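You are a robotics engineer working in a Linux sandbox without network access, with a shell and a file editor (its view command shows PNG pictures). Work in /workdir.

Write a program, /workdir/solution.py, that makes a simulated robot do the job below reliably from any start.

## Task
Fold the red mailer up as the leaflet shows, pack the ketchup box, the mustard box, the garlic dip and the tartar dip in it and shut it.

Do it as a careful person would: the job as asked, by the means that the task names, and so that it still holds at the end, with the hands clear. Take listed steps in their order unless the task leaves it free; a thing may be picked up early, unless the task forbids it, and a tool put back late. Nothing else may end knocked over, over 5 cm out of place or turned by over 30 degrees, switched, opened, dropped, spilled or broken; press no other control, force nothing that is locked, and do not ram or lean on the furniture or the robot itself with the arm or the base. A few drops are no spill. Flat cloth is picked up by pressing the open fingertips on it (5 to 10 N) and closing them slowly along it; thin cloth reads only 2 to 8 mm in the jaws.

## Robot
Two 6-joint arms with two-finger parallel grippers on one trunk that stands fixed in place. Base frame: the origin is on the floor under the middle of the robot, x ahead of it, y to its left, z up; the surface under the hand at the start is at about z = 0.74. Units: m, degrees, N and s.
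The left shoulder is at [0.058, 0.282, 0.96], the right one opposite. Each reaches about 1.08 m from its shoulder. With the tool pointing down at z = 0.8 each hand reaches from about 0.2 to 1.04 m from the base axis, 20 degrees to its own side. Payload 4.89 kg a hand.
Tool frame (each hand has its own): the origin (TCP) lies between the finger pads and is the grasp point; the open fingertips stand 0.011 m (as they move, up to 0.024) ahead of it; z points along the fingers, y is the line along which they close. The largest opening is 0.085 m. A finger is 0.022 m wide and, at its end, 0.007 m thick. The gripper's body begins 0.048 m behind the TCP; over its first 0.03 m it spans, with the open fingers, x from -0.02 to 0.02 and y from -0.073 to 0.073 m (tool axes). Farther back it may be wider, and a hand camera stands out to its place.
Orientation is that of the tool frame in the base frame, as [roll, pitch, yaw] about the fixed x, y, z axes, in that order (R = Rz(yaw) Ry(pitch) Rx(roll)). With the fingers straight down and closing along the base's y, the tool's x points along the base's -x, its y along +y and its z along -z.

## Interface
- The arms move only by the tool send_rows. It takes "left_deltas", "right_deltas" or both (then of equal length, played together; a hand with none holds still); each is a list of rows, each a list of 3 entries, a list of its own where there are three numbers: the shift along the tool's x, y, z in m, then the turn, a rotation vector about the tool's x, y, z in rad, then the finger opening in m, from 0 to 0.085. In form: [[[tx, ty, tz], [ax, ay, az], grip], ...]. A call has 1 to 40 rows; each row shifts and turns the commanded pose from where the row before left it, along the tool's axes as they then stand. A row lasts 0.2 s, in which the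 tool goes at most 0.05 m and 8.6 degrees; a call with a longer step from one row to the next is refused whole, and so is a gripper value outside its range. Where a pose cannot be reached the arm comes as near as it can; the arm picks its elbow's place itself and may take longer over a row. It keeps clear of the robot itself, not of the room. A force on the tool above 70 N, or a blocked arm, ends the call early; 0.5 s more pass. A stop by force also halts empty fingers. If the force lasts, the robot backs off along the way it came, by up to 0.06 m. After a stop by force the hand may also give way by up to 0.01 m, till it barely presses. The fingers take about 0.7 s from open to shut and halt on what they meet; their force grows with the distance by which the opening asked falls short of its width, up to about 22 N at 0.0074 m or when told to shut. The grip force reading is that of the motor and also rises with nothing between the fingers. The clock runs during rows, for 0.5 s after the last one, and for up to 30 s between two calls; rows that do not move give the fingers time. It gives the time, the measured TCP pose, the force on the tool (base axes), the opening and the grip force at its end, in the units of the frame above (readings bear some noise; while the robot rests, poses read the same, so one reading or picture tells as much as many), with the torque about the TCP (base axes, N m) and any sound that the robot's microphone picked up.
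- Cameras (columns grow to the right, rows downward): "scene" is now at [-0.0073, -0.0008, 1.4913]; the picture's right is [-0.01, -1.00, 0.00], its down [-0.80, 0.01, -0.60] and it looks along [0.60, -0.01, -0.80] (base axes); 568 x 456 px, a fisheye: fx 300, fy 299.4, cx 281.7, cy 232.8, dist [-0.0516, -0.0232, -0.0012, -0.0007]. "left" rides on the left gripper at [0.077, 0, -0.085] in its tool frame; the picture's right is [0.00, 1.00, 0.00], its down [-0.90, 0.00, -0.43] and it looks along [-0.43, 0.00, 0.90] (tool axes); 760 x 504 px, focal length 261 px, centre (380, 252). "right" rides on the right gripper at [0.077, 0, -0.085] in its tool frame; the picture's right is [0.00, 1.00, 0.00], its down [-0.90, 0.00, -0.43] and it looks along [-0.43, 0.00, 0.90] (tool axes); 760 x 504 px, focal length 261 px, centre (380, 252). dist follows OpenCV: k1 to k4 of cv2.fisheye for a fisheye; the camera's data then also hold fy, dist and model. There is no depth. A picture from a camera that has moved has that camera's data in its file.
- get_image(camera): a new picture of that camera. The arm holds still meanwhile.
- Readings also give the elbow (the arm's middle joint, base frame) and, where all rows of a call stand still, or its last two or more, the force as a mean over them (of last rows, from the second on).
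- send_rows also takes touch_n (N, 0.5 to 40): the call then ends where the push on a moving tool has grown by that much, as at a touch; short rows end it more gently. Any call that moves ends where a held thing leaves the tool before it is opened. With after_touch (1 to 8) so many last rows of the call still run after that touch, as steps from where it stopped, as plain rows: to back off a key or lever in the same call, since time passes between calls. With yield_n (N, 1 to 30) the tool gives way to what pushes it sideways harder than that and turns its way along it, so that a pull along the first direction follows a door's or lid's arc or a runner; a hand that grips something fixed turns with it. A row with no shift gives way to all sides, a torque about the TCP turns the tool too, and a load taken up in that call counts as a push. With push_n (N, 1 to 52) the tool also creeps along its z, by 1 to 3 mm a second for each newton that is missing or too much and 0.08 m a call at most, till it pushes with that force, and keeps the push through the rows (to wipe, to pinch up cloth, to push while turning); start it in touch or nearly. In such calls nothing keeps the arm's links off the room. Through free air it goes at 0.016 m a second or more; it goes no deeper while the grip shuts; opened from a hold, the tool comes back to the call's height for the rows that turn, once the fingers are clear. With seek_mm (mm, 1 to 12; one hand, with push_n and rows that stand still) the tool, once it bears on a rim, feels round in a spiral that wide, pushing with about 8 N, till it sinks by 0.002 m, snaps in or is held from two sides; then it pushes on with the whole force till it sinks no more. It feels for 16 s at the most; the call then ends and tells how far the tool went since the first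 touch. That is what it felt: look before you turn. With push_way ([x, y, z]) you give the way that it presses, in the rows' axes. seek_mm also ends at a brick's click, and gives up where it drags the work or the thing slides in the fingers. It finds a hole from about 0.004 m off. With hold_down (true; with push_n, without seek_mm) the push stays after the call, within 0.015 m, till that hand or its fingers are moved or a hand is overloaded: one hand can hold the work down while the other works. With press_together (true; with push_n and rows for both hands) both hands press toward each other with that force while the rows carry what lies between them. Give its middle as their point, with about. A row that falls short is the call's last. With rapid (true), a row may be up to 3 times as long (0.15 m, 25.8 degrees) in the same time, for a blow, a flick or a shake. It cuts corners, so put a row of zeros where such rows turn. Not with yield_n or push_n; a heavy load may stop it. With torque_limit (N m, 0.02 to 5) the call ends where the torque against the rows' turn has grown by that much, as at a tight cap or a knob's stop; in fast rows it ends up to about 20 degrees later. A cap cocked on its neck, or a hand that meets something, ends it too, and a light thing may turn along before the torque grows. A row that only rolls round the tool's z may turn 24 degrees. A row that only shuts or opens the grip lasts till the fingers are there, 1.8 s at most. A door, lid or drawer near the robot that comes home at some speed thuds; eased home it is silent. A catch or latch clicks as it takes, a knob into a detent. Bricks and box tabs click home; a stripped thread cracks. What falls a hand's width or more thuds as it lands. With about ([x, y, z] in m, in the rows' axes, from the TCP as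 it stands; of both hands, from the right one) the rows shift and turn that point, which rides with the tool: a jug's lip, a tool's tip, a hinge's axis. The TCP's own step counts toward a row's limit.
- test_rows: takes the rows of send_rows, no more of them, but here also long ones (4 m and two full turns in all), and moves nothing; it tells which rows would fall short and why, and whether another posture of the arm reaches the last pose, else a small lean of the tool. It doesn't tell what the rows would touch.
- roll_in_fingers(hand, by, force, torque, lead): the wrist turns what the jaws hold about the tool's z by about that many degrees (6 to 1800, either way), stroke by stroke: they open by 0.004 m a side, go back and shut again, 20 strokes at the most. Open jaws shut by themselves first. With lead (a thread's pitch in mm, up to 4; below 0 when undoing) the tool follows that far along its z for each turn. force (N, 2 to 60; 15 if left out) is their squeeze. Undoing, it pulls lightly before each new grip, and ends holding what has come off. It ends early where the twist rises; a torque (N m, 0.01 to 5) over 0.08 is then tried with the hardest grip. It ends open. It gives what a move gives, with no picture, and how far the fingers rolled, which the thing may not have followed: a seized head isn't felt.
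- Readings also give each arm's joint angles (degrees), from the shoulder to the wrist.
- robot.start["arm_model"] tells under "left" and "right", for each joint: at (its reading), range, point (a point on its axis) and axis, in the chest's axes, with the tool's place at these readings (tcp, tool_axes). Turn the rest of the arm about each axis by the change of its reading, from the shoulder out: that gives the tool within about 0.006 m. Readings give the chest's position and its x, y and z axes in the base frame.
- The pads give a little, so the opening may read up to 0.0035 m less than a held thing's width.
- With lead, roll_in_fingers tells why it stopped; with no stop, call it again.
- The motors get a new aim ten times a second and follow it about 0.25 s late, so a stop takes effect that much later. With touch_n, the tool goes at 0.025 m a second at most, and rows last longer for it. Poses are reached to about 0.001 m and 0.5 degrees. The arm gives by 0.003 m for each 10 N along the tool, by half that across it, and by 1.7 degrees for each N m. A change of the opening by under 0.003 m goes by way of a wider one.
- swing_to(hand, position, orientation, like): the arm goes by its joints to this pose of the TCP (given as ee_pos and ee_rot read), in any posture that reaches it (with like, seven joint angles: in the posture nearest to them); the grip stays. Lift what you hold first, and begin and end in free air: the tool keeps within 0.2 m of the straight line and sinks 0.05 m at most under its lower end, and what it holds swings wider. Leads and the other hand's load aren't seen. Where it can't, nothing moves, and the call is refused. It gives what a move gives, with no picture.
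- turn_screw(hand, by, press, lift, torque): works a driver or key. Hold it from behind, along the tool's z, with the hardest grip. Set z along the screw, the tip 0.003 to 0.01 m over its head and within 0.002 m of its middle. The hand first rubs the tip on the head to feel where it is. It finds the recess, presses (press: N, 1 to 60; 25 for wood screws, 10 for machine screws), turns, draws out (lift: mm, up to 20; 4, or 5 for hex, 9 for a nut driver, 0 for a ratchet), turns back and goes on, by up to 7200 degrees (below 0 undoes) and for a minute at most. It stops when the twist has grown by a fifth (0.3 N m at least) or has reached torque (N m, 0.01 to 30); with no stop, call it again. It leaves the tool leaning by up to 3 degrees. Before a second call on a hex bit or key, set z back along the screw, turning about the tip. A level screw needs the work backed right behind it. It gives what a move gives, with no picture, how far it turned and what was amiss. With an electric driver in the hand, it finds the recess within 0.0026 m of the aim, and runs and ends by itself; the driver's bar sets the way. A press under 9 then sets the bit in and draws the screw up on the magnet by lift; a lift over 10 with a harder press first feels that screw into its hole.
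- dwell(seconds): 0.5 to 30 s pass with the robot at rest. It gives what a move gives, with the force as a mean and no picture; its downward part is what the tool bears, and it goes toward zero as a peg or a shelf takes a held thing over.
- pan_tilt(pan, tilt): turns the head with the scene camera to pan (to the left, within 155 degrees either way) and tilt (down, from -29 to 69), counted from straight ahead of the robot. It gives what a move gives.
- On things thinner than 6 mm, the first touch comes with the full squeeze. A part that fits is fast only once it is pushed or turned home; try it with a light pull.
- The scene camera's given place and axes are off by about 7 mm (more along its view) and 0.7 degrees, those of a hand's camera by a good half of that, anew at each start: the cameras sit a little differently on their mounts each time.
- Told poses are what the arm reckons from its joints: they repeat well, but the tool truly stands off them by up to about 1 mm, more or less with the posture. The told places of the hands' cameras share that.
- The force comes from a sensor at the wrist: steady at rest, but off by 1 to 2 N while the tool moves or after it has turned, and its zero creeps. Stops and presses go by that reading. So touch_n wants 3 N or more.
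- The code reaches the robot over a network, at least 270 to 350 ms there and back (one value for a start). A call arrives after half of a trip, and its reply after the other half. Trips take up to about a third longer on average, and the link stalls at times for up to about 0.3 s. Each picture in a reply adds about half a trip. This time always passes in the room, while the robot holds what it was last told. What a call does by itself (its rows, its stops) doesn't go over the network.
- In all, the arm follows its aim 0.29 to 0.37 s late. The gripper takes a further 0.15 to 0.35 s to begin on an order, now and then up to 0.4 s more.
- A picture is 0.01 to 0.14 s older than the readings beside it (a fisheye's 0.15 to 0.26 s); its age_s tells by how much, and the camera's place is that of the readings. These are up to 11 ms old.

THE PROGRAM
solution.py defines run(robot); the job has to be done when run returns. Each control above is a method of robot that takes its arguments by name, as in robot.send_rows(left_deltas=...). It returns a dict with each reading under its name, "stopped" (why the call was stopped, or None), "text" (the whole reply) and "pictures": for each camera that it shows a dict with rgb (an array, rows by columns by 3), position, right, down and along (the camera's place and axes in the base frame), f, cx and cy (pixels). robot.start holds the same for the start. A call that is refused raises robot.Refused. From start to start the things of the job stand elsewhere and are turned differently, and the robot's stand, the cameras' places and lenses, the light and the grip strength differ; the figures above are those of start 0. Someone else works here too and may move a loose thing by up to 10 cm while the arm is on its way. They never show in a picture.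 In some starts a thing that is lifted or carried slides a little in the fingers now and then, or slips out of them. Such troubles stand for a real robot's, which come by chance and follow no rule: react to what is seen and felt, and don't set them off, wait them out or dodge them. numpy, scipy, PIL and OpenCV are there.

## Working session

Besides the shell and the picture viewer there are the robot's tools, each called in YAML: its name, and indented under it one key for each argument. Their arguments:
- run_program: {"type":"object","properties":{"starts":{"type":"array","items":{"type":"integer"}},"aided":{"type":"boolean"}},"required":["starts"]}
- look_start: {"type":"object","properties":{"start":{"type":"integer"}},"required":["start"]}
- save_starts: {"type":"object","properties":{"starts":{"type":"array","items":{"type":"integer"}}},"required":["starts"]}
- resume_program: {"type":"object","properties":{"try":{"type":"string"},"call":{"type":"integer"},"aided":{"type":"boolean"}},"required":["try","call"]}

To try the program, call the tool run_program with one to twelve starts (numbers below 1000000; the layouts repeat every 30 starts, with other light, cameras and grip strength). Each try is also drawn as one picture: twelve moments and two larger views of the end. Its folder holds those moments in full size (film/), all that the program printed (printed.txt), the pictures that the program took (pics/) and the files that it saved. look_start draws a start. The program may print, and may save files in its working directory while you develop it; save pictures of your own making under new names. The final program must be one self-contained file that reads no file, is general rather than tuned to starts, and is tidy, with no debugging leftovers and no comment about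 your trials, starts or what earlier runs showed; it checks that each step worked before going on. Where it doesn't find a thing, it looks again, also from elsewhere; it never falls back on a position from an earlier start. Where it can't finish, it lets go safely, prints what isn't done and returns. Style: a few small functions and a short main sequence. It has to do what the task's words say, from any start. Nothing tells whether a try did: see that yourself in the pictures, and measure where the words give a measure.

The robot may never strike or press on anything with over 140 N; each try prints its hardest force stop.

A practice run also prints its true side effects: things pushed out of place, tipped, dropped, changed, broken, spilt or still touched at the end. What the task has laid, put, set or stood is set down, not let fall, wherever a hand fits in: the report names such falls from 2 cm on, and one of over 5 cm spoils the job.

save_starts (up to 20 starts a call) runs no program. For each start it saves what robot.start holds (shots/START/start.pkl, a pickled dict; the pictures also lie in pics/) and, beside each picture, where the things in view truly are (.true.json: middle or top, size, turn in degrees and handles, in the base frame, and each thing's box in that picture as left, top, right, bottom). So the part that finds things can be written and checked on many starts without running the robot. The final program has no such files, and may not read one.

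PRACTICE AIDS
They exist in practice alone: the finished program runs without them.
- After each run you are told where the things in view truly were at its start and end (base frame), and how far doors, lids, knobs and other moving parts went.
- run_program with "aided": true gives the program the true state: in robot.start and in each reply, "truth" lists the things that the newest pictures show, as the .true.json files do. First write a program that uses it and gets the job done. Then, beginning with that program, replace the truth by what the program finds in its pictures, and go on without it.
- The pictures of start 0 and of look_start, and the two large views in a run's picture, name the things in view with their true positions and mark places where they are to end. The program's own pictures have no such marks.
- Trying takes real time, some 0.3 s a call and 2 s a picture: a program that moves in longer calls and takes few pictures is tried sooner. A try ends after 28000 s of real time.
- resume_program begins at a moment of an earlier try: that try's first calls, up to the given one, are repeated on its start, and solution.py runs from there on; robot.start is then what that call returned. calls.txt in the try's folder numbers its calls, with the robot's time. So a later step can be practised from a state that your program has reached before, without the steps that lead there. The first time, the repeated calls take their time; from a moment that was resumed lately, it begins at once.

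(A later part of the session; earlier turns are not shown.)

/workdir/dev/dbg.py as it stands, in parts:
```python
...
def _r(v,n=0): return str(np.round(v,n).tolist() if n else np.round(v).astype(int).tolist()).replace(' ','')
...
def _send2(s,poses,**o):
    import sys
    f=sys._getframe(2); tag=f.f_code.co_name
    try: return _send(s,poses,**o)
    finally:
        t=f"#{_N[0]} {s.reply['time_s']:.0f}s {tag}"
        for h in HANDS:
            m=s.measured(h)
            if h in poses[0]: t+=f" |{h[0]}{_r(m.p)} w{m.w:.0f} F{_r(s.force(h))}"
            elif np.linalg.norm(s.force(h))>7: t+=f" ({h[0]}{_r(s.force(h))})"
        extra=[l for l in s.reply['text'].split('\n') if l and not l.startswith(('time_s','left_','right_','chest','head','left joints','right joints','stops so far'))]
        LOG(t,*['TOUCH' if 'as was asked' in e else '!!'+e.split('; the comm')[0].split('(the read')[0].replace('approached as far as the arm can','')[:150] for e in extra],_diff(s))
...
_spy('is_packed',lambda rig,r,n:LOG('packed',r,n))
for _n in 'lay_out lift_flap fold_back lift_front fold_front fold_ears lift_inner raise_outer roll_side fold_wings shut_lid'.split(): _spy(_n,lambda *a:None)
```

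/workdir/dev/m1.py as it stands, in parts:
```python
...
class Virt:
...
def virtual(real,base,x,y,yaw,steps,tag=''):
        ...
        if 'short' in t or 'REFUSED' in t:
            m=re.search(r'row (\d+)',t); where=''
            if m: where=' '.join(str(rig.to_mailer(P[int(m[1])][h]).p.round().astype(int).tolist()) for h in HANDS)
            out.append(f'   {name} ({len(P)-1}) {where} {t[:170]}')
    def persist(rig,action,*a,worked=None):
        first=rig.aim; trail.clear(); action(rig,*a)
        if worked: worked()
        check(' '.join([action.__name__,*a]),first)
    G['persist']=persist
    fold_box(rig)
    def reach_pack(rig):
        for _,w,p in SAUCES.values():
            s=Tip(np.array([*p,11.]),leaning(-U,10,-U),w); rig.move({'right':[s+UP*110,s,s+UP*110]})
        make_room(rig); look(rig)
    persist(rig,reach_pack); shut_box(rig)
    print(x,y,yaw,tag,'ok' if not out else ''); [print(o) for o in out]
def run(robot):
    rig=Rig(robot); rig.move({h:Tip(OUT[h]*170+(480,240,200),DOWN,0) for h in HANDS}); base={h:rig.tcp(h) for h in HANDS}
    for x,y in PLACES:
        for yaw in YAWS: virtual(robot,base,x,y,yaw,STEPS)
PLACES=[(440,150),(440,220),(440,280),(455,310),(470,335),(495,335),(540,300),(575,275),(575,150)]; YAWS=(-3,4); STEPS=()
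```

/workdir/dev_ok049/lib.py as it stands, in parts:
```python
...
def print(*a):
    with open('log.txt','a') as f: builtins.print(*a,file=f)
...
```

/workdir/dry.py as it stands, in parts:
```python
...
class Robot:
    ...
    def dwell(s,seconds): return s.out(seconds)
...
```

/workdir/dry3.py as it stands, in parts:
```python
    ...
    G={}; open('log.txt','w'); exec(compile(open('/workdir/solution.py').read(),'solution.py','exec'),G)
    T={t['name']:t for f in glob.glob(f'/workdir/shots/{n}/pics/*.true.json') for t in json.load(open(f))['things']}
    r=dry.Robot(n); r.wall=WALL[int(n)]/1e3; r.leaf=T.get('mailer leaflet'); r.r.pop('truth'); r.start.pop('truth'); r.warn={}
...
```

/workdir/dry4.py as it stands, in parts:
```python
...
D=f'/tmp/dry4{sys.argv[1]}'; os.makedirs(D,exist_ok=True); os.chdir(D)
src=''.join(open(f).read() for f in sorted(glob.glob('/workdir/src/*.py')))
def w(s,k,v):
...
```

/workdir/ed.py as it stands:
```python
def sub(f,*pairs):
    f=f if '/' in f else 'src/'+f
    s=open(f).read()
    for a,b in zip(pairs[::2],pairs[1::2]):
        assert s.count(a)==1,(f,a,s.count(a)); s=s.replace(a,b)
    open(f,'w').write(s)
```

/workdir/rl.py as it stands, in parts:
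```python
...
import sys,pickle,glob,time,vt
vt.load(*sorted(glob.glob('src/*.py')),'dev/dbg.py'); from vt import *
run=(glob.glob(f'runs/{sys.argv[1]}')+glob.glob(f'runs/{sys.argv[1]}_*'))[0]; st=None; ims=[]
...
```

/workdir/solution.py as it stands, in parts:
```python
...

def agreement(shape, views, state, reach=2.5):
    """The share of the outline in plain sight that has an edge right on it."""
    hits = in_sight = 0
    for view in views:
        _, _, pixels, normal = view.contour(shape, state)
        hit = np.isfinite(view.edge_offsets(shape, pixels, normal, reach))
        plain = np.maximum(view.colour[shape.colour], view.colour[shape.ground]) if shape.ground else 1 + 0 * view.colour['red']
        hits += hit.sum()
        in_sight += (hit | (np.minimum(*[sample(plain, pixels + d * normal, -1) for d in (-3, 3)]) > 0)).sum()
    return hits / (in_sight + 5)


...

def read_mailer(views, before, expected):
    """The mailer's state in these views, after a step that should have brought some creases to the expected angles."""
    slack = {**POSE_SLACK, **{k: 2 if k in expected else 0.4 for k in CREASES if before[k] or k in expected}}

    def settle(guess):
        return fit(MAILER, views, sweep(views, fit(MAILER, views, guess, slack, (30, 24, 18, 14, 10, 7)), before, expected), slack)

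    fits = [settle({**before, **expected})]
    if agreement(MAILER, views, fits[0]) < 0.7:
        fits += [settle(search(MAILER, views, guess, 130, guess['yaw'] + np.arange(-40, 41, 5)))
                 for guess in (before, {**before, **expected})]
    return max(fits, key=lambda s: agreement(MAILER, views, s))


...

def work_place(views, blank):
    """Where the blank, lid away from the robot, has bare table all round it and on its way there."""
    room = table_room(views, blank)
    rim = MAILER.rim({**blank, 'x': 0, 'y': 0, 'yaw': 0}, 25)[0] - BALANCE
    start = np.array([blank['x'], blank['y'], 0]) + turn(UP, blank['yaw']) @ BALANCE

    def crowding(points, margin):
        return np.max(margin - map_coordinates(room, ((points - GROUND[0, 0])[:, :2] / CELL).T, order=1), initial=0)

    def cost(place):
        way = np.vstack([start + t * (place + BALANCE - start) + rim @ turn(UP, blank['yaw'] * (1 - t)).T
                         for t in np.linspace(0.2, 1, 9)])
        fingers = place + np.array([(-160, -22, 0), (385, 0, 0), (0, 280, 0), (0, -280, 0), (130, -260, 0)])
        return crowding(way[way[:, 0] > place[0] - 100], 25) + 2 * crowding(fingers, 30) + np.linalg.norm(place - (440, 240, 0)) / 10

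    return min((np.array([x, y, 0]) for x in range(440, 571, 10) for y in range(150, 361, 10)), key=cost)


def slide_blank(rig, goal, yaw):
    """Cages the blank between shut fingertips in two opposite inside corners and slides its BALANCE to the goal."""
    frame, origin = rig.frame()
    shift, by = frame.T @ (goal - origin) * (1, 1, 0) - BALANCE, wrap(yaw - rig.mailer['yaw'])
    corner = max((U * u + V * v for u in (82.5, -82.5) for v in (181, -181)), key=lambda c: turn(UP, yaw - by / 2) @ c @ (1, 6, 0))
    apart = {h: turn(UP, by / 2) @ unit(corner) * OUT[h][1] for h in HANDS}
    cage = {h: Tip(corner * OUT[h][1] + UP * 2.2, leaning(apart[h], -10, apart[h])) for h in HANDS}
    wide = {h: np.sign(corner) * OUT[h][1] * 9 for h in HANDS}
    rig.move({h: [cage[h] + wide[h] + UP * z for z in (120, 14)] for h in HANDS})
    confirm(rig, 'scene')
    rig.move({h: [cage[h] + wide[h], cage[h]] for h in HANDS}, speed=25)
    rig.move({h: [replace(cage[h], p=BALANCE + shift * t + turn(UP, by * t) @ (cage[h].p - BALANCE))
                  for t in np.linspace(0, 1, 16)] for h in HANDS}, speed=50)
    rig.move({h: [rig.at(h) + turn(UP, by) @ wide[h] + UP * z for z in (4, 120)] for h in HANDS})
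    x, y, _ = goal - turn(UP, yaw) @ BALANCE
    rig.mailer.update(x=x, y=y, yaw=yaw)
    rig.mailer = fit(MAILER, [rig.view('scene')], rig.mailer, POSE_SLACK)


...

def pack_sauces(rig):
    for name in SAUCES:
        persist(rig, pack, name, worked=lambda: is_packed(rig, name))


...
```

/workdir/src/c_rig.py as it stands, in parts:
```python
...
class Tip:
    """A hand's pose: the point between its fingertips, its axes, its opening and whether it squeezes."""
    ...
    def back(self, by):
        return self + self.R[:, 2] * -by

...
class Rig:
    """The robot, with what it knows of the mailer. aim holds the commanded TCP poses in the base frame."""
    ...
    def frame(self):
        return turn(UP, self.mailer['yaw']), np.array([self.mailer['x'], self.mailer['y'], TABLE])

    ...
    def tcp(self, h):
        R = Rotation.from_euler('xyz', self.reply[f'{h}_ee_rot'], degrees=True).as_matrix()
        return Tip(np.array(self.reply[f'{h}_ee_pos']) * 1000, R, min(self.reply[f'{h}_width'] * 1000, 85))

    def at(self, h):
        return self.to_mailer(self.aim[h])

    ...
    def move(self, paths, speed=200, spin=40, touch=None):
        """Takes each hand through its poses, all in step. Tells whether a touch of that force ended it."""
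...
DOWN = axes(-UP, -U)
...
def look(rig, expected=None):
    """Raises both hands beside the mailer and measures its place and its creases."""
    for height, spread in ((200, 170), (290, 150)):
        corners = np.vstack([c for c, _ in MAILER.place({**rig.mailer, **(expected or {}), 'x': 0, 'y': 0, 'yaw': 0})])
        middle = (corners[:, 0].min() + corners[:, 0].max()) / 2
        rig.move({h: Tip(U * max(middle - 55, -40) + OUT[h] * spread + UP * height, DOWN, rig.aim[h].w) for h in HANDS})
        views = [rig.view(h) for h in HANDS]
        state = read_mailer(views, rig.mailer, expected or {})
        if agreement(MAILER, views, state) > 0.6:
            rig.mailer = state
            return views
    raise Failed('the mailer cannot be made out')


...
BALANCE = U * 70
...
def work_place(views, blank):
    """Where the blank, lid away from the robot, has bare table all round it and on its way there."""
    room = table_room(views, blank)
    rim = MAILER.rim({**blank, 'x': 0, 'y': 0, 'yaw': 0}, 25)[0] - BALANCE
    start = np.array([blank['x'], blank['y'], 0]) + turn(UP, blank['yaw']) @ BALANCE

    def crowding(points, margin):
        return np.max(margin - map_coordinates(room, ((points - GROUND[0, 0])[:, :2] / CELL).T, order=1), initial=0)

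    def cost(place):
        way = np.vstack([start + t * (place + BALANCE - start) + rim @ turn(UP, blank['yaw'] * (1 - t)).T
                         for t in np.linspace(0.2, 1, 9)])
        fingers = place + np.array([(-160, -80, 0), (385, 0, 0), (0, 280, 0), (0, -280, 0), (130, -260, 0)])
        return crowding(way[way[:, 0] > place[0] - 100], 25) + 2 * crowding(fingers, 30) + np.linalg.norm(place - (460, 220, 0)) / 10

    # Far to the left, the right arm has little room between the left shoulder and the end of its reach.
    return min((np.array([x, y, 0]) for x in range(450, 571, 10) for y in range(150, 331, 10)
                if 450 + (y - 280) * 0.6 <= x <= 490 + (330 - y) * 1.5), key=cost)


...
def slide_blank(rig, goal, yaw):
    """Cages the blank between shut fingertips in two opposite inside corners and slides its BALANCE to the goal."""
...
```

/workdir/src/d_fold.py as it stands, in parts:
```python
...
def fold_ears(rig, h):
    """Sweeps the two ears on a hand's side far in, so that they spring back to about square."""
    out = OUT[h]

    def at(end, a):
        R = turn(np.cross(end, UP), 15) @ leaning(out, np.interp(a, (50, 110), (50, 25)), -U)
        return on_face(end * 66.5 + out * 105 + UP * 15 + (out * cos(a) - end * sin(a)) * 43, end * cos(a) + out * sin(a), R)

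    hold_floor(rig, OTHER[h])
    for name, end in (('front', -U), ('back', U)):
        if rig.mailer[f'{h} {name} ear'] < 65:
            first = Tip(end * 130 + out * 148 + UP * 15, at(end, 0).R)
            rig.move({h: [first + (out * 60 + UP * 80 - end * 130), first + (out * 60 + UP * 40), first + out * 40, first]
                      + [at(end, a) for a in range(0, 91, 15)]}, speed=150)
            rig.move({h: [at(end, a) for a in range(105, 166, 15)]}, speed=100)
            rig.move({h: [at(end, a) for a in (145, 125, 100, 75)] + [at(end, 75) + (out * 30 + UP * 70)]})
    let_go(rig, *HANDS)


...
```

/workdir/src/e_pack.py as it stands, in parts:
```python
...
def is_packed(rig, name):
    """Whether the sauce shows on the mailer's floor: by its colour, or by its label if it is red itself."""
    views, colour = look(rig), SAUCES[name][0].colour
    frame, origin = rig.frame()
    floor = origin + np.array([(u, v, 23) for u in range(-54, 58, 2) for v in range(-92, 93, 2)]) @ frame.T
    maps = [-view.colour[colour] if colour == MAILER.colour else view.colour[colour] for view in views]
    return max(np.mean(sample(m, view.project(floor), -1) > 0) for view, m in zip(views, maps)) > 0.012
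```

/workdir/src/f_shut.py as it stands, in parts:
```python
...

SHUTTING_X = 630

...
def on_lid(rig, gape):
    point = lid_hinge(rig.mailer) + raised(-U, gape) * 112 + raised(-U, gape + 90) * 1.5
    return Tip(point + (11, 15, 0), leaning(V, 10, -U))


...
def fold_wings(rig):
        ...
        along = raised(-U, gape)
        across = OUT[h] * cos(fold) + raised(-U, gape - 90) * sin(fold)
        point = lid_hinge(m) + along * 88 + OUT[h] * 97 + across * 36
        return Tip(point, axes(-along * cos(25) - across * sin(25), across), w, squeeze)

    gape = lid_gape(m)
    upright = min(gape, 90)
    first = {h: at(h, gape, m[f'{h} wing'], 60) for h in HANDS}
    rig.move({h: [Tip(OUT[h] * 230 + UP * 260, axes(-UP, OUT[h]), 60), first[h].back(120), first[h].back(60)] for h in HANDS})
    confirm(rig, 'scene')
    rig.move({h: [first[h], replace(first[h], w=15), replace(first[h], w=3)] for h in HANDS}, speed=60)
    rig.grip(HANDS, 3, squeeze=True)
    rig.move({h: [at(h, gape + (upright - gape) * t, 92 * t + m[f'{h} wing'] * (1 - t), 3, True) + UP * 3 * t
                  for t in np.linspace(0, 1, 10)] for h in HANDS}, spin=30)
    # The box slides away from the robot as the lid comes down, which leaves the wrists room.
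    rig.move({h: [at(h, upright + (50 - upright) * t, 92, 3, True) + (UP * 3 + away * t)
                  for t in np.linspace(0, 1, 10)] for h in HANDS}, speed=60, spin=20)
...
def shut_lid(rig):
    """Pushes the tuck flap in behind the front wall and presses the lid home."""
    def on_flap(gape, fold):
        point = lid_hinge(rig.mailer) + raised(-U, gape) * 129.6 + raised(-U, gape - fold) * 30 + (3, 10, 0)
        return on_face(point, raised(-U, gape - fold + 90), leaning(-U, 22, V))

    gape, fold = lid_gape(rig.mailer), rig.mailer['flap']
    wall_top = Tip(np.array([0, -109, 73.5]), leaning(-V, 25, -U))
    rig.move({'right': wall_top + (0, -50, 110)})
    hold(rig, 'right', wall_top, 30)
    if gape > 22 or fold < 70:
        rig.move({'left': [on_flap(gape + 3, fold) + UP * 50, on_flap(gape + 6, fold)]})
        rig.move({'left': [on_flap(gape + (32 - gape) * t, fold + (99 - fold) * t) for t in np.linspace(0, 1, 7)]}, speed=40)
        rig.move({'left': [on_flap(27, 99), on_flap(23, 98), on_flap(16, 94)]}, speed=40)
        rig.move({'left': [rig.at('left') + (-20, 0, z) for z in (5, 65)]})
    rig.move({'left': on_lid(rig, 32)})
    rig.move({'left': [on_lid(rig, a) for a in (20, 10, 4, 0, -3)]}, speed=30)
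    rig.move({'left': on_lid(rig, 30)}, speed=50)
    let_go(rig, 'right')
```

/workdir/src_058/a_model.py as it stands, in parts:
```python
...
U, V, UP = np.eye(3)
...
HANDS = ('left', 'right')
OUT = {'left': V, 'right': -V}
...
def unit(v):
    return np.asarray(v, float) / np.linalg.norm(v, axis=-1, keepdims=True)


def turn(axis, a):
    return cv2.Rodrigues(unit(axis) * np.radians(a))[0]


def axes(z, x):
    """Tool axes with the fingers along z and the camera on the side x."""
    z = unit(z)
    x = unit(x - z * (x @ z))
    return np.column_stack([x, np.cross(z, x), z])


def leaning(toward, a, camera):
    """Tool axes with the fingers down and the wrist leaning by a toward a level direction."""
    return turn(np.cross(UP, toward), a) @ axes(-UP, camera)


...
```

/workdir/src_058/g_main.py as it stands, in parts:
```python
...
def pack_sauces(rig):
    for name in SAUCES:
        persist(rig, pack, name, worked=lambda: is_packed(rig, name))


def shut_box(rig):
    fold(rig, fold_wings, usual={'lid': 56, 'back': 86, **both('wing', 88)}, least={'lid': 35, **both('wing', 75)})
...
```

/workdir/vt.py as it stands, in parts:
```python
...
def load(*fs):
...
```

run_program:
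  starts: [8]
  aided: true

```text
start 8: the program crashed; ended at 7 s after 14 calls; force stops 0; side effects: none; picture: runs/060_start8/film.png
truly, at the start (base frame, m): red mailer middle [0.441, 0.232, 0.741], turned -37.0 degrees; ketchup box middle [0.443, -0.248, 0.758], turned -174.0 degrees; red mailer inside top [0.444, 0.235, 0.743], turned -37.0 degrees; mustard box middle [0.444, -0.163, 0.758], turned -174.0 degrees; garlic dip middle [0.577, -0.236, 0.758], turned 96.0 degrees; tartar dip middle [0.568, -0.152, 0.758], turned 96.0 degrees; mailer leaflet middle [0.758, -0.199, 0.873], turned -91.0 degrees; red mailer right back ear middle [0.609, 0.229, 0.741], turned to 0.0 degrees (shut 90.0, open 0.0); sampler tray middle [0.503, -0.202, 0.748], turned 96.0 degrees; red mailer right lid wing middle [0.661, 0.318, 0.741], turned to 0.0 degrees (shut 90.0, open 0.0); red mailer right wall top middle [0.585, 0.122, 0.741], turned to 0.0 degrees (shut 90.0, open 0.0); red mailer right outer wall middle [0.555, 0.145, 0.741], turned to 0.0 degrees (shut 90.0, open 0.0); red mailer right inner wall middle [0.615, 0.1, 0.741], turned to 0.0 degrees (shut 90.0, open 0.0); red mailer back wall middle [0.502, 0.312, 0.741], turned to -0.0 degrees (shut 90.0, open 0.0); red mailer lid middle [0.562, 0.391, 0.741], turned to 0.0 degrees (shut 90.0, open 0.0); red mailer right front ear middle [0.488, 0.071, 0.741], turned to -0.0 degrees (shut 90.0, open 0.0)
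truly, at the end (base frame, m): red mailer middle [0.441, 0.232, 0.741], turned -37.0 degrees; ketchup box middle [0.443, -0.248, 0.758], turned -174.0 degrees; red mailer inside top [0.444, 0.235, 0.743], turned -37.0 degrees; mustard box middle [0.444, -0.163, 0.758], turned -174.0 degrees; garlic dip middle [0.577, -0.236, 0.758], turned 96.0 degrees; tartar dip middle [0.568, -0.152, 0.758], turned 96.0 degrees; red mailer right front ear middle [0.488, 0.071, 0.741], turned to -0.0 degrees (shut 90.0, open 0.0); red mailer left lid wing middle [0.465, 0.467, 0.741], turned to 0.0 degrees (shut 90.0, open 0.0); red mailer lid middle [0.562, 0.391, 0.741], turned to 0.0 degrees (shut 90.0, open 0.0); red mailer left back ear middle [0.394, 0.393, 0.741], turned to 0.0 degrees (shut 90.0, open 0.0); red mailer back wall middle [0.502, 0.312, 0.741], turned to -0.0 degrees (shut 90.0, open 0.0); red mailer right outer wall middle [0.555, 0.145, 0.741], turned to 0.0 degrees (shut 90.0, open 0.0); red mailer right wall top middle [0.585, 0.122, 0.741], turned to 0.0 degrees (shut 90.0, open 0.0); red mailer front wall middle [0.38, 0.151, 0.741], turned to 0.0 degrees (shut 90.0, open 0.0); red mailer right inner wall middle [0.615, 0.1, 0.741], turned to 0.0 degrees (shut 90.0, open 0.0); red mailer tuck flap middle [0.62, 0.468, 0.741], turned to -0.0 degrees (shut 90.0, open 0.0)
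truly, parts that move: red mailer right back ear turns from 90 (shut) to 0 (open) degrees: 0 at the start, 0 to 0 on the way, 0 at the end; red mailer right lid wing turns from 90 (shut) to 0 (open) degrees: 0 at the start, 0 to 0 on the way, 0 at the end; red mailer right wall top turns from 90 (shut) to 0 (open) degrees: 0 at the start, 0 to 0 on the way, 0 at the end; red mailer right outer wall turns from 90 (shut) to 0 (open) degrees: 0 at the start, 0 to 0 on the way, 0 at the end; red mailer right inner wall turns from 90 (shut) to 0 (open) degrees: 0 at the start, 0 to 0 on the way, 0 at the end; red mailer back wall turns from 90 (shut) to 0 (open) degrees: -0 at the start, -0 to -0 on the way, -0 at the end; red mailer lid turns from 90 (shut) to 0 (open) degrees: 0 at the start, 0 to 0 on the way, 0 at the end; red mailer right front ear turns from 90 (shut) to 0 (open) degrees: -0 at the start, -0 to -0 on the way, -0 at the end
Traceback (most recent call last):
  File "solution.py", line 1062, in run
    for yaw in YAWS: virtual(robot,base,x,y,yaw,STEPS)
                     ~~~~~~~^^^^^^^^^^^^^^^^^^^^^^^^^^
  File "solution.py", line 1057, in virtual
    persist(rig,reach_pack); shut_box(rig)
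    ~~~~~~~^^^^^^^^^^^^^^^^
  File "solution.py", line 1048, in persist
    first=rig.aim; trail.clear(); action(rig,*a)
                                  ~~~~~~^^^^^^^^
  File "solution.py", line 1054, in reach_pack
    for _,w,p in SAUCES.values():
        ^^^^^
ValueError: too many values to unpack (expected 3)
```

```bash
cd /workdir && sed -i 's/for _,w,p in SAUCES/for _,w,p,*_ in SAUCES/' dev/m1.py && cat src_058/*.py dev/m1.py > solution.py && cat >> solution.py <<'EOF'
PLACES=[(431,328),(440,238)]; YAWS=(-2,2)
def make_room(rig): pass
_run=run
def run(robot):
    _run(robot)
    print(robot.test_rows(left_deltas=[[[0,-0.3,0],[0,0,0],0]])['text'][:300])
    print(robot.test_rows(left_deltas=[[[0.4,-0.3,0],[0,0,0],0]])['text'][:300])
EOF
```

```text
(no output)
```

run_program:
  starts: [8]
  aided: true

```text
start 8: the program ran to its end; ended at 26 s after 67 calls; force stops 0; side effects: none; picture: runs/061_start8/film.png
truly, at the start (base frame, m): red mailer middle [0.441, 0.232, 0.741], turned -37.0 degrees; ketchup box middle [0.443, -0.248, 0.758], turned -174.0 degrees; red mailer inside top [0.444, 0.235, 0.743], turned -37.0 degrees; mustard box middle [0.444, -0.163, 0.758], turned -174.0 degrees; garlic dip middle [0.577, -0.236, 0.758], turned 96.0 degrees; tartar dip middle [0.568, -0.152, 0.758], turned 96.0 degrees; mailer leaflet middle [0.758, -0.199, 0.873], turned -91.0 degrees; red mailer right back ear middle [0.609, 0.229, 0.741], turned to 0.0 degrees (shut 90.0, open 0.0); sampler tray middle [0.503, -0.202, 0.748], turned 96.0 degrees; red mailer right lid wing middle [0.661, 0.318, 0.741], turned to 0.0 degrees (shut 90.0, open 0.0); red mailer right wall top middle [0.585, 0.122, 0.741], turned to 0.0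 degrees (shut 90.0, open 0.0); red mailer right outer wall middle [0.555, 0.145, 0.741], turned to 0.0 degrees (shut 90.0, open 0.0); red mailer right inner wall middle [0.615, 0.1, 0.741], turned to 0.0 degrees (shut 90.0, open 0.0); red mailer back wall middle [0.502, 0.312, 0.741], turned to -0.0 degrees (shut 90.0, open 0.0); red mailer lid middle [0.562, 0.391, 0.741], turned to 0.0 degrees (shut 90.0, open 0.0); red mailer right front ear middle [0.488, 0.071, 0.741], turned to -0.0 degrees (shut 90.0, open 0.0)
truly, at the end (base frame, m): red mailer middle [0.441, 0.232, 0.741], turned -37.0 degrees; ketchup box middle [0.443, -0.248, 0.758], turned -174.0 degrees; red mailer inside top [0.444, 0.235, 0.743], turned -37.0 degrees; mustard box middle [0.444, -0.163, 0.758], turned -174.0 degrees; garlic dip middle [0.577, -0.236, 0.758], turned 96.0 degrees; tartar dip middle [0.568, -0.152, 0.758], turned 96.0 degrees; red mailer right front ear middle [0.488, 0.071, 0.741], turned to -0.0 degrees (shut 90.0, open 0.0); red mailer left lid wing middle [0.465, 0.467, 0.741], turned to 0.0 degrees (shut 90.0, open 0.0); red mailer lid middle [0.562, 0.391, 0.741], turned to 0.0 degrees (shut 90.0, open 0.0); red mailer left back ear middle [0.394, 0.393, 0.741], turned to 0.0 degrees (shut 90.0, open 0.0); red mailer back wall middle [0.502, 0.312, 0.741], turned to -0.0 degrees (shut 90.0, open 0.0); red mailer right outer wall middle [0.555, 0.145, 0.741], turned to 0.0 degrees (shut 90.0, open 0.0); red mailer right wall top middle [0.585, 0.122, 0.741], turned to 0.0 degrees (shut 90.0, open 0.0); red mailer front wall middle [0.38, 0.151, 0.741], turned to 0.0 degrees (shut 90.0, open 0.0); red mailer right inner wall middle [0.615, 0.1, 0.741], turned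 to 0.0 degrees (shut 90.0, open 0.0); red mailer tuck flap middle [0.62, 0.468, 0.741], turned to -0.0 degrees (shut 90.0, open 0.0)
truly, parts that move: red mailer right back ear turns from 90 (shut) to 0 (open) degrees: 0 at the start, 0 to 0 on the way, 0 at the end; red mailer right lid wing turns from 90 (shut) to 0 (open) degrees: 0 at the start, 0 to 0 on the way, 0 at the end; red mailer right wall top turns from 90 (shut) to 0 (open) degrees: 0 at the start, 0 to 0 on the way, 0 at the end; red mailer right outer wall turns from 90 (shut) to 0 (open) degrees: 0 at the start, 0 to 0 on the way, 0 at the end; red mailer right inner wall turns from 90 (shut) to 0 (open) degrees: 0 at the start, 0 to 0 on the way, 0 at the end; red mailer back wall turns from 90 (shut) to 0 (open) degrees: -0 at the start, -0 to -0 on the way, -0 at the end; red mailer lid turns from 90 (shut) to 0 (open) degrees: 0 at the start, 0 to 0 on the way, 0 at the end; red mailer right front ear turns from 90 (shut) to 0 (open) degrees: -0 at the start, -0 to -0 on the way, -0 at the end
431 328 -2  
   fold_back (39) [122, 186, 170] [-30, -10, -3] left hand would fall short: row 7, 8, 9, 10, 11, 12, 13, 14, 15, 16, 17, 18, 19, 20, 21, 22, 23 (row 7: the arm would meet the other arm; short by 0.043 m and 9.0 degrees
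   lift_front (14) [-4, 80, 148] [-105, -81, 152] left hand would fall short: row 13 (row 13: the arm would meet the other arm; short by 0.059 m and 12.0 degrees; another posture of the arm reaches the last pose) right h
   fold_front (18) [20, 20, 115] [-101, -60, 115] left hand would fall short: row 16 (row 16: the arm would meet the other arm; short by 0.046 m and 0.0 degrees; another posture of the arm reaches the last pose) right ha
   roll_side left (30) [5, 104, -8] [0, -229, 198] left hand would fall short: row 25 (row 25: the arm would meet the robot's body; short by 0.023 m and 0.0 degrees; another posture of the arm reaches the last pose)
431 328 2  
   fold_back (39) [304, 115, 5] [-30, -10, -3] left hand would fall short: row 11 (row 11: the arm would meet the other arm; short by 0.026 m and 0.0 degrees; another posture of the arm reaches the last pose)
   lift_front (14) [-4, 80, 148] [-105, -81, 152] left hand would fall short: row 13 (row 13: the arm would meet the other arm; short by 0.059 m and 12.0 degrees; another posture of the arm reaches the last pose) right h
   fold_front (18) [20, 20, -8] [-150, -60, 110] right hand would fall short: row 5, 6, 7 (row 5: the arm would meet the other arm; short by 0.035 m and 0.0 degrees; another posture of the arm reaches the last pose)
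   roll_side left (30) [5, 104, 20] [0, -229, 198] left hand would fall short: row 24, 25, 26 (row 24: the arm would meet the robot's body; short by 0.016 m and 1.0 degrees; another posture of the arm reaches the last pos
   fold_wings (39) [-68, 155, 153] [17, -15, 159] left hand would fall short: row 28 (row 28: the arm would meet the robot's body; short by 0.009 m and 0.0 degrees; another posture of the arm reaches the last pose) right
440 238 -2  ok
440 238 2  ok
left hand would fall short: row 1 (row 1: the arm would meet the other arm; short by 0.041 m and 0.0 degrees; no clear posture reaches the last pose from here; it does with the tool turned by [-15.0, 0.0, 0.0] degrees about the base axes)
every row is in reach
```

```bash
cd /workdir && cat > dry2.py <<'EOF'
"""dry run of the steps without vision: dry2.py starts ; writes /tmp/place_N.json"""
import sys,os,json,glob,numpy as np,dry
D=f'/tmp/dry{sys.argv[1]}'; os.makedirs(D,exist_ok=True); os.chdir(D)
src=''.join(open(f).read() for f in sorted(glob.glob('/workdir/src/*.py')))
WALL={0:932,1:924,2:892,3:976,4:888,5:900,6:964,7:888,8:900,9:1012,10:940,11:1020,12:924,13:880,14:1064,15:1052,16:1052,17:964,18:996,19:952,20:948,21:928,22:928,23:892,24:1020,25:900,26:892,27:932,28:990,29:1044}
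def w(s,k,v):
    if not ('wall' in k or 'leaf' in k): return
    f=sys._getframe(); names=[]
    while f: names.append(f.f_code.co_name); f=f.f_back
    d=s.warn.setdefault(names[names.index('persist')-1],{}); d[k]=min(d.get(k,999),round(v*1000))
dry.Robot.w=w
for n in sys.argv[1:]:
    G={'print':lambda *a:None}; exec(compile(src,'solution.py','exec'),G)
    T={t['name']:t for f in glob.glob(f'/workdir/shots/{n}/pics/*.true.json') for t in json.load(open(f))['things']}
    r=dry.Robot(n); r.wall=WALL[int(n)]/1e3; r.leaf=T.get('mailer leaflet'); r.warn={}
    G['read_mailer']=lambda v,s,e:{**s,**e}; G['confirm']=lambda *a:None; G['pack_sauces']=lambda rig:None
    sv=G['survey']; sl=G['slide_blank']; wp=G['work_place']; info={}
    def survey(rig):
        v=sv(rig); G['agreement']=lambda *a:1; G['fit']=lambda sh,v,st,*a:st; G['View']=lambda *a:v[0]; return v
    def slide(rig,goal,yaw):
        sl(rig,goal,yaw); x,y,_=goal-G['turn'](G['UP'],yaw)@G['BALANCE']; G['search']=lambda sh,v,st,*a:{**st,'x':x,'y':y,'yaw':yaw}
    def place(v,b):
        p=wp(v,b); info.update(start=[round(float(b[k])) for k in('x','y','yaw')],place=[int(p[0]),int(p[1])]); return p
    G.update(survey=survey,slide_blank=slide,work_place=place)
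    G['run'](r); json.dump(info,open(f'/tmp/place_{n}.json','w'))
    print(n,info['start'],info['place'],' '.join(f'{k}{v}' for k,v in r.warn.items()).replace("'",'').replace(': ',''),flush=True)
EOF
(python3 dry2.py $(seq 0 14) > /tmp/a.txt 2>&1 &  python3 dry2.py $(seq 15 29) > /tmp/b.txt 2>&1; wait); cat /tmp/a.txt /tmp/b.txt
```

```text
0 [430, 236, 23] [450, 230] 
1 [410, 346, -17] [470, 300] 
2 [377, 188, 0] [460, 220] fold_ears{r.leaf24}
3 [515, 64, 50] [490, 220] 
4 [420, 186, -24] [460, 220] 
5 [433, 349, -23] [450, 280] fold_ears{r.leaf12} fold_wings{r.leaf16} shut_lid{r.leaf-9} worked{r.leaf21}
6 [454, 169, 10] [490, 220] 
7 [448, 232, 22] [460, 270] 
8 [443, 229, 52] [460, 220] 
9 [482, 186, 5] [490, 220] 
10 [475, 339, 36] [470, 310] 
11 [492, 245, 3] [490, 220] 
12 [446, 243, 5] [460, 220] fold_ears{r.leaf27} fold_wings{r.leaf27}
13 [498, 199, 143] [460, 220] lay_out{r.leaf6} lift_flap{l.wall29}
14 [511, 235, -22] [540, 240] 
15 [522, 153, -32] [540, 220] 
16 [497, 180, 26] [550, 260] fold_ears{r.leaf2} fold_wings{r.leaf25}
17 [438, 235, -13] [460, 220] 
18 [482, 153, -7] [490, 220] 
19 [467, 240, -16] [470, 310] 
20 [416, 222, 21] [460, 220] fold_ears{r.leaf24}
21 [489, 267, 16] [480, 260] 
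22 [449, 268, 21] [460, 270] 
23 [423, 254, 14] [460, 220] lay_out{r.leaf30} shut_lid{r.leaf22}
24 [528, 247, 16] [490, 240] 
25 [376, 144, 15] [460, 220] 
26 [356, 230, -5] [450, 250] shut_lid{r.leaf20}
27 [408, 320, 10] [450, 240] fold_ears{r.leaf12} fold_wings{r.leaf15} shut_lid{r.leaf-3} worked{r.leaf19}
28 [570, 300, 118] [500, 280] 
29 [636, 277, 33] [540, 290] 
```

```bash
cd /workdir && python3 - <<'EOF'
from ed import sub
import json
sub('f_shut.py',"leaning(-V, 25, -U))\n    rig.move({'right': wall_top + (0, -50, 110)})\n","leaning(unit((-1, -1, 0)), 22, -U))\n",
"(3, 10, 0)","(3, 25, 0)","(11, 15, 0)","(11, 20, 0)")
sub('d_fold.py',"[first + (out * 60 + UP * 80 - end * 130), first + (out * 60 + UP * 40), first + out * 40, first]","[first + (out * 45 + UP * 80 - end * 130), first + (out * 45 + UP * 40), first + out * 30, first]")
sub('c_rig.py',"max(middle - 55, -40)","max(middle - 55, -50)")
sub('dev/m1.py',"    G['persist']=persist\n","""    G['persist']=persist
    if tag:
        def survey(rig):
            m=dict(rig.mailer); rig.mailer.update(x=0,y=0,yaw=0)
            rig.move({h: [rig.at(h) + UP * max(0, 300 - rig.at(h).p[2]), Tip(OUT[h] * 230 + (480, 100, 300), DOWN, 85)] for h in HANDS}); rig.mailer=m
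        def slide(rig):
            slide_blank(rig,goal,to); a,b,_=goal-turn(UP,to)@BALANCE; rig.mailer.update(x=a,y=b,yaw=to); survey(rig)
        def cal(rig):
            for camera in (-V, V, -U): rig.move({h: [Tip(U * 30 + OUT[h] * 150 + UP * 200, R, 85) for R in (DOWN, axes(-UP, camera))] for h in HANDS})
        survey(rig); frame,origin=rig.frame(); start=origin+frame@BALANCE
        for t in np.linspace(0, 1, int(abs(yaw) / 56) + 2)[1:]:
            goal,to=start + t * (np.array([*tag[1],0]) + BALANCE - start), yaw * (1 - t); persist(rig,slide)
        persist(rig,cal)
        if out: print(x,y,yaw,tag); [print(o) for o in out]
        return
""")
L=[(n,json.load(open(f'/tmp/place_{n}.json'))) for n in range(30)]
open('dev/m2.py','w').write(f"""
LAY={L!r}
_run=run
PLACES=[(430,220),(430,280),(450,315),(465,335),(560,295)]; SHUTTING_X=595
def run(robot):
    _run(robot)
    rig=Rig(robot); rig.reply=robot.dwell(seconds=0.5); base={{h:rig.tcp(h) for h in HANDS}}
    for n,i in LAY: virtual(robot,base,*i['start'],(),(n,i['place']))
""")
EOF
./mk.sh dev/m1.py dev/m2.py
```

```text
02:01:23
```

run_program:
  starts: [8]
  aided: true

```text
start 8: the program ran to its end; ended at 85 s after 226 calls; force stops 0; side effects: none; picture: runs/062_start8/film.png
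truly, at the start (base frame, m): red mailer middle [0.441, 0.232, 0.741], turned -37.0 degrees; ketchup box middle [0.443, -0.248, 0.758], turned -174.0 degrees; red mailer inside top [0.444, 0.235, 0.743], turned -37.0 degrees; mustard box middle [0.444, -0.163, 0.758], turned -174.0 degrees; garlic dip middle [0.577, -0.236, 0.758], turned 96.0 degrees; tartar dip middle [0.568, -0.152, 0.758], turned 96.0 degrees; mailer leaflet middle [0.758, -0.199, 0.873], turned -91.0 degrees; red mailer right back ear middle [0.609, 0.229, 0.741], turned to 0.0 degrees (shut 90.0, open 0.0); sampler tray middle [0.503, -0.202, 0.748], turned 96.0 degrees; red mailer right lid wing middle [0.661, 0.318, 0.741], turned to 0.0 degrees (shut 90.0, open 0.0); red mailer right wall top middle [0.585, 0.122, 0.741], turned to 0.0 degrees (shut 90.0, open 0.0); red mailer right outer wall middle [0.555, 0.145, 0.741], turned to 0.0 degrees (shut 90.0, open 0.0); red mailer right inner wall middle [0.615, 0.1, 0.741], turned to 0.0 degrees (shut 90.0, open 0.0); red mailer back wall middle [0.502, 0.312, 0.741], turned to -0.0 degrees (shut 90.0, open 0.0); red mailer lid middle [0.562, 0.391, 0.741], turned to 0.0 degrees (shut 90.0, open 0.0); red mailer right front ear middle [0.488, 0.071, 0.741], turned to -0.0 degrees (shut 90.0, open 0.0)
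truly, at the end (base frame, m): red mailer middle [0.441, 0.232, 0.741], turned -37.0 degrees; ketchup box middle [0.443, -0.248, 0.758], turned -174.0 degrees; red mailer inside top [0.444, 0.235, 0.743], turned -37.0 degrees; mustard box middle [0.444, -0.163, 0.758], turned -174.0 degrees; garlic dip middle [0.577, -0.236, 0.758], turned 96.0 degrees; tartar dip middle [0.568, -0.152, 0.758], turned 96.0 degrees; red mailer right front ear middle [0.488, 0.071, 0.741], turned to -0.0 degrees (shut 90.0, open 0.0); red mailer left lid wing middle [0.465, 0.467, 0.741], turned to 0.0 degrees (shut 90.0, open 0.0); red mailer lid middle [0.562, 0.391, 0.741], turned to 0.0 degrees (shut 90.0, open 0.0); red mailer left back ear middle [0.394, 0.393, 0.741], turned to 0.0 degrees (shut 90.0, open 0.0); red mailer back wall middle [0.502, 0.312, 0.741], turned to -0.0 degrees (shut 90.0, open 0.0); red mailer right outer wall middle [0.555, 0.145, 0.741], turned to 0.0 degrees (shut 90.0, open 0.0); red mailer right wall top middle [0.585, 0.122, 0.741], turned to 0.0 degrees (shut 90.0, open 0.0); red mailer front wall middle [0.38, 0.151, 0.741], turned to 0.0 degrees (shut 90.0, open 0.0); red mailer right inner wall middle [0.615, 0.1, 0.741], turned to 0.0 degrees (shut 90.0, open 0.0); red mailer tuck flap middle [0.62, 0.468, 0.741], turned to -0.0 degrees (shut 90.0, open 0.0)
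truly, parts that move: red mailer right back ear turns from 90 (shut) to 0 (open) degrees: 0 at the start, 0 to 0 on the way, 0 at the end; red mailer right lid wing turns from 90 (shut) to 0 (open) degrees: 0 at the start, 0 to 0 on the way, 0 at the end; red mailer right wall top turns from 90 (shut) to 0 (open) degrees: 0 at the start, 0 to 0 on the way, 0 at the end; red mailer right outer wall turns from 90 (shut) to 0 (open) degrees: 0 at the start, 0 to 0 on the way, 0 at the end; red mailer right inner wall turns from 90 (shut) to 0 (open) degrees: 0 at the start, 0 to 0 on the way, 0 at the end; red mailer back wall turns from 90 (shut) to 0 (open) degrees: -0 at the start, -0 to -0 on the way, -0 at the end; red mailer lid turns from 90 (shut) to 0 (open) degrees: 0 at the start, 0 to 0 on the way, 0 at the end; red mailer right front ear turns from 90 (shut) to 0 (open) degrees: -0 at the start, -0 to -0 on the way, -0 at the end
430 220 -3  ok
430 220 4  ok
430 280 -3  ok
430 280 4  
   roll_side left (30) [5, 104, 20] [0, -229, 198] left hand would fall short: row 24, 25, 26 (row 24: the arm would meet the robot's body; short by 0.017 m and 0.0 degrees; another posture of the arm reaches the last pos
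450 315 -3  ok
450 315 4  ok
465 335 -3  ok
465 335 4  ok
560 295 -3  ok
560 295 4  
   fold_wings (36) [119, 184, 250] [119, -184, 250] right hand would fall short: row 7 (row 7: joint 3 at its end (1 is at the shoulder); short by 0.008 m and 1.0 degrees; another posture of the arm reaches the last pose)
```

```bash
cd /workdir && python3 - <<'EOF'
from ed import sub
sub('f_shut.py',"SHUTTING_X = 630","SHUTTING_X = 620","UP * 260, axes","UP * 235, axes","first[h].back(120)","first[h].back(105)")
sub('c_rig.py',"450 + (y - 280) * 0.6 <= x <= 490 + (330 - y) * 1.5","450 + (y - 260) * 0.5 <= x <= 490 + (330 - y) * 1.2")
sub('dev/dbg.py',"""t+=f" |{h[0]}{_r(m.p)} w""","""t+=f" |{h[0]}{_r(m.p)}{'z%.1f'%m.p[2] if m.p[2]<7 else ''} w""",
"roll_side fold_wings","roll_side make_room fold_wings")
sub('g_main.py',"""is_packed(rig, name))
""","""is_packed(rig, name))
        if name == 'mustard box':
            persist(rig, make_room)
""")
EOF
./mk.sh dev/dbg.py dev/t1.py
```

```text
02:05:34
```

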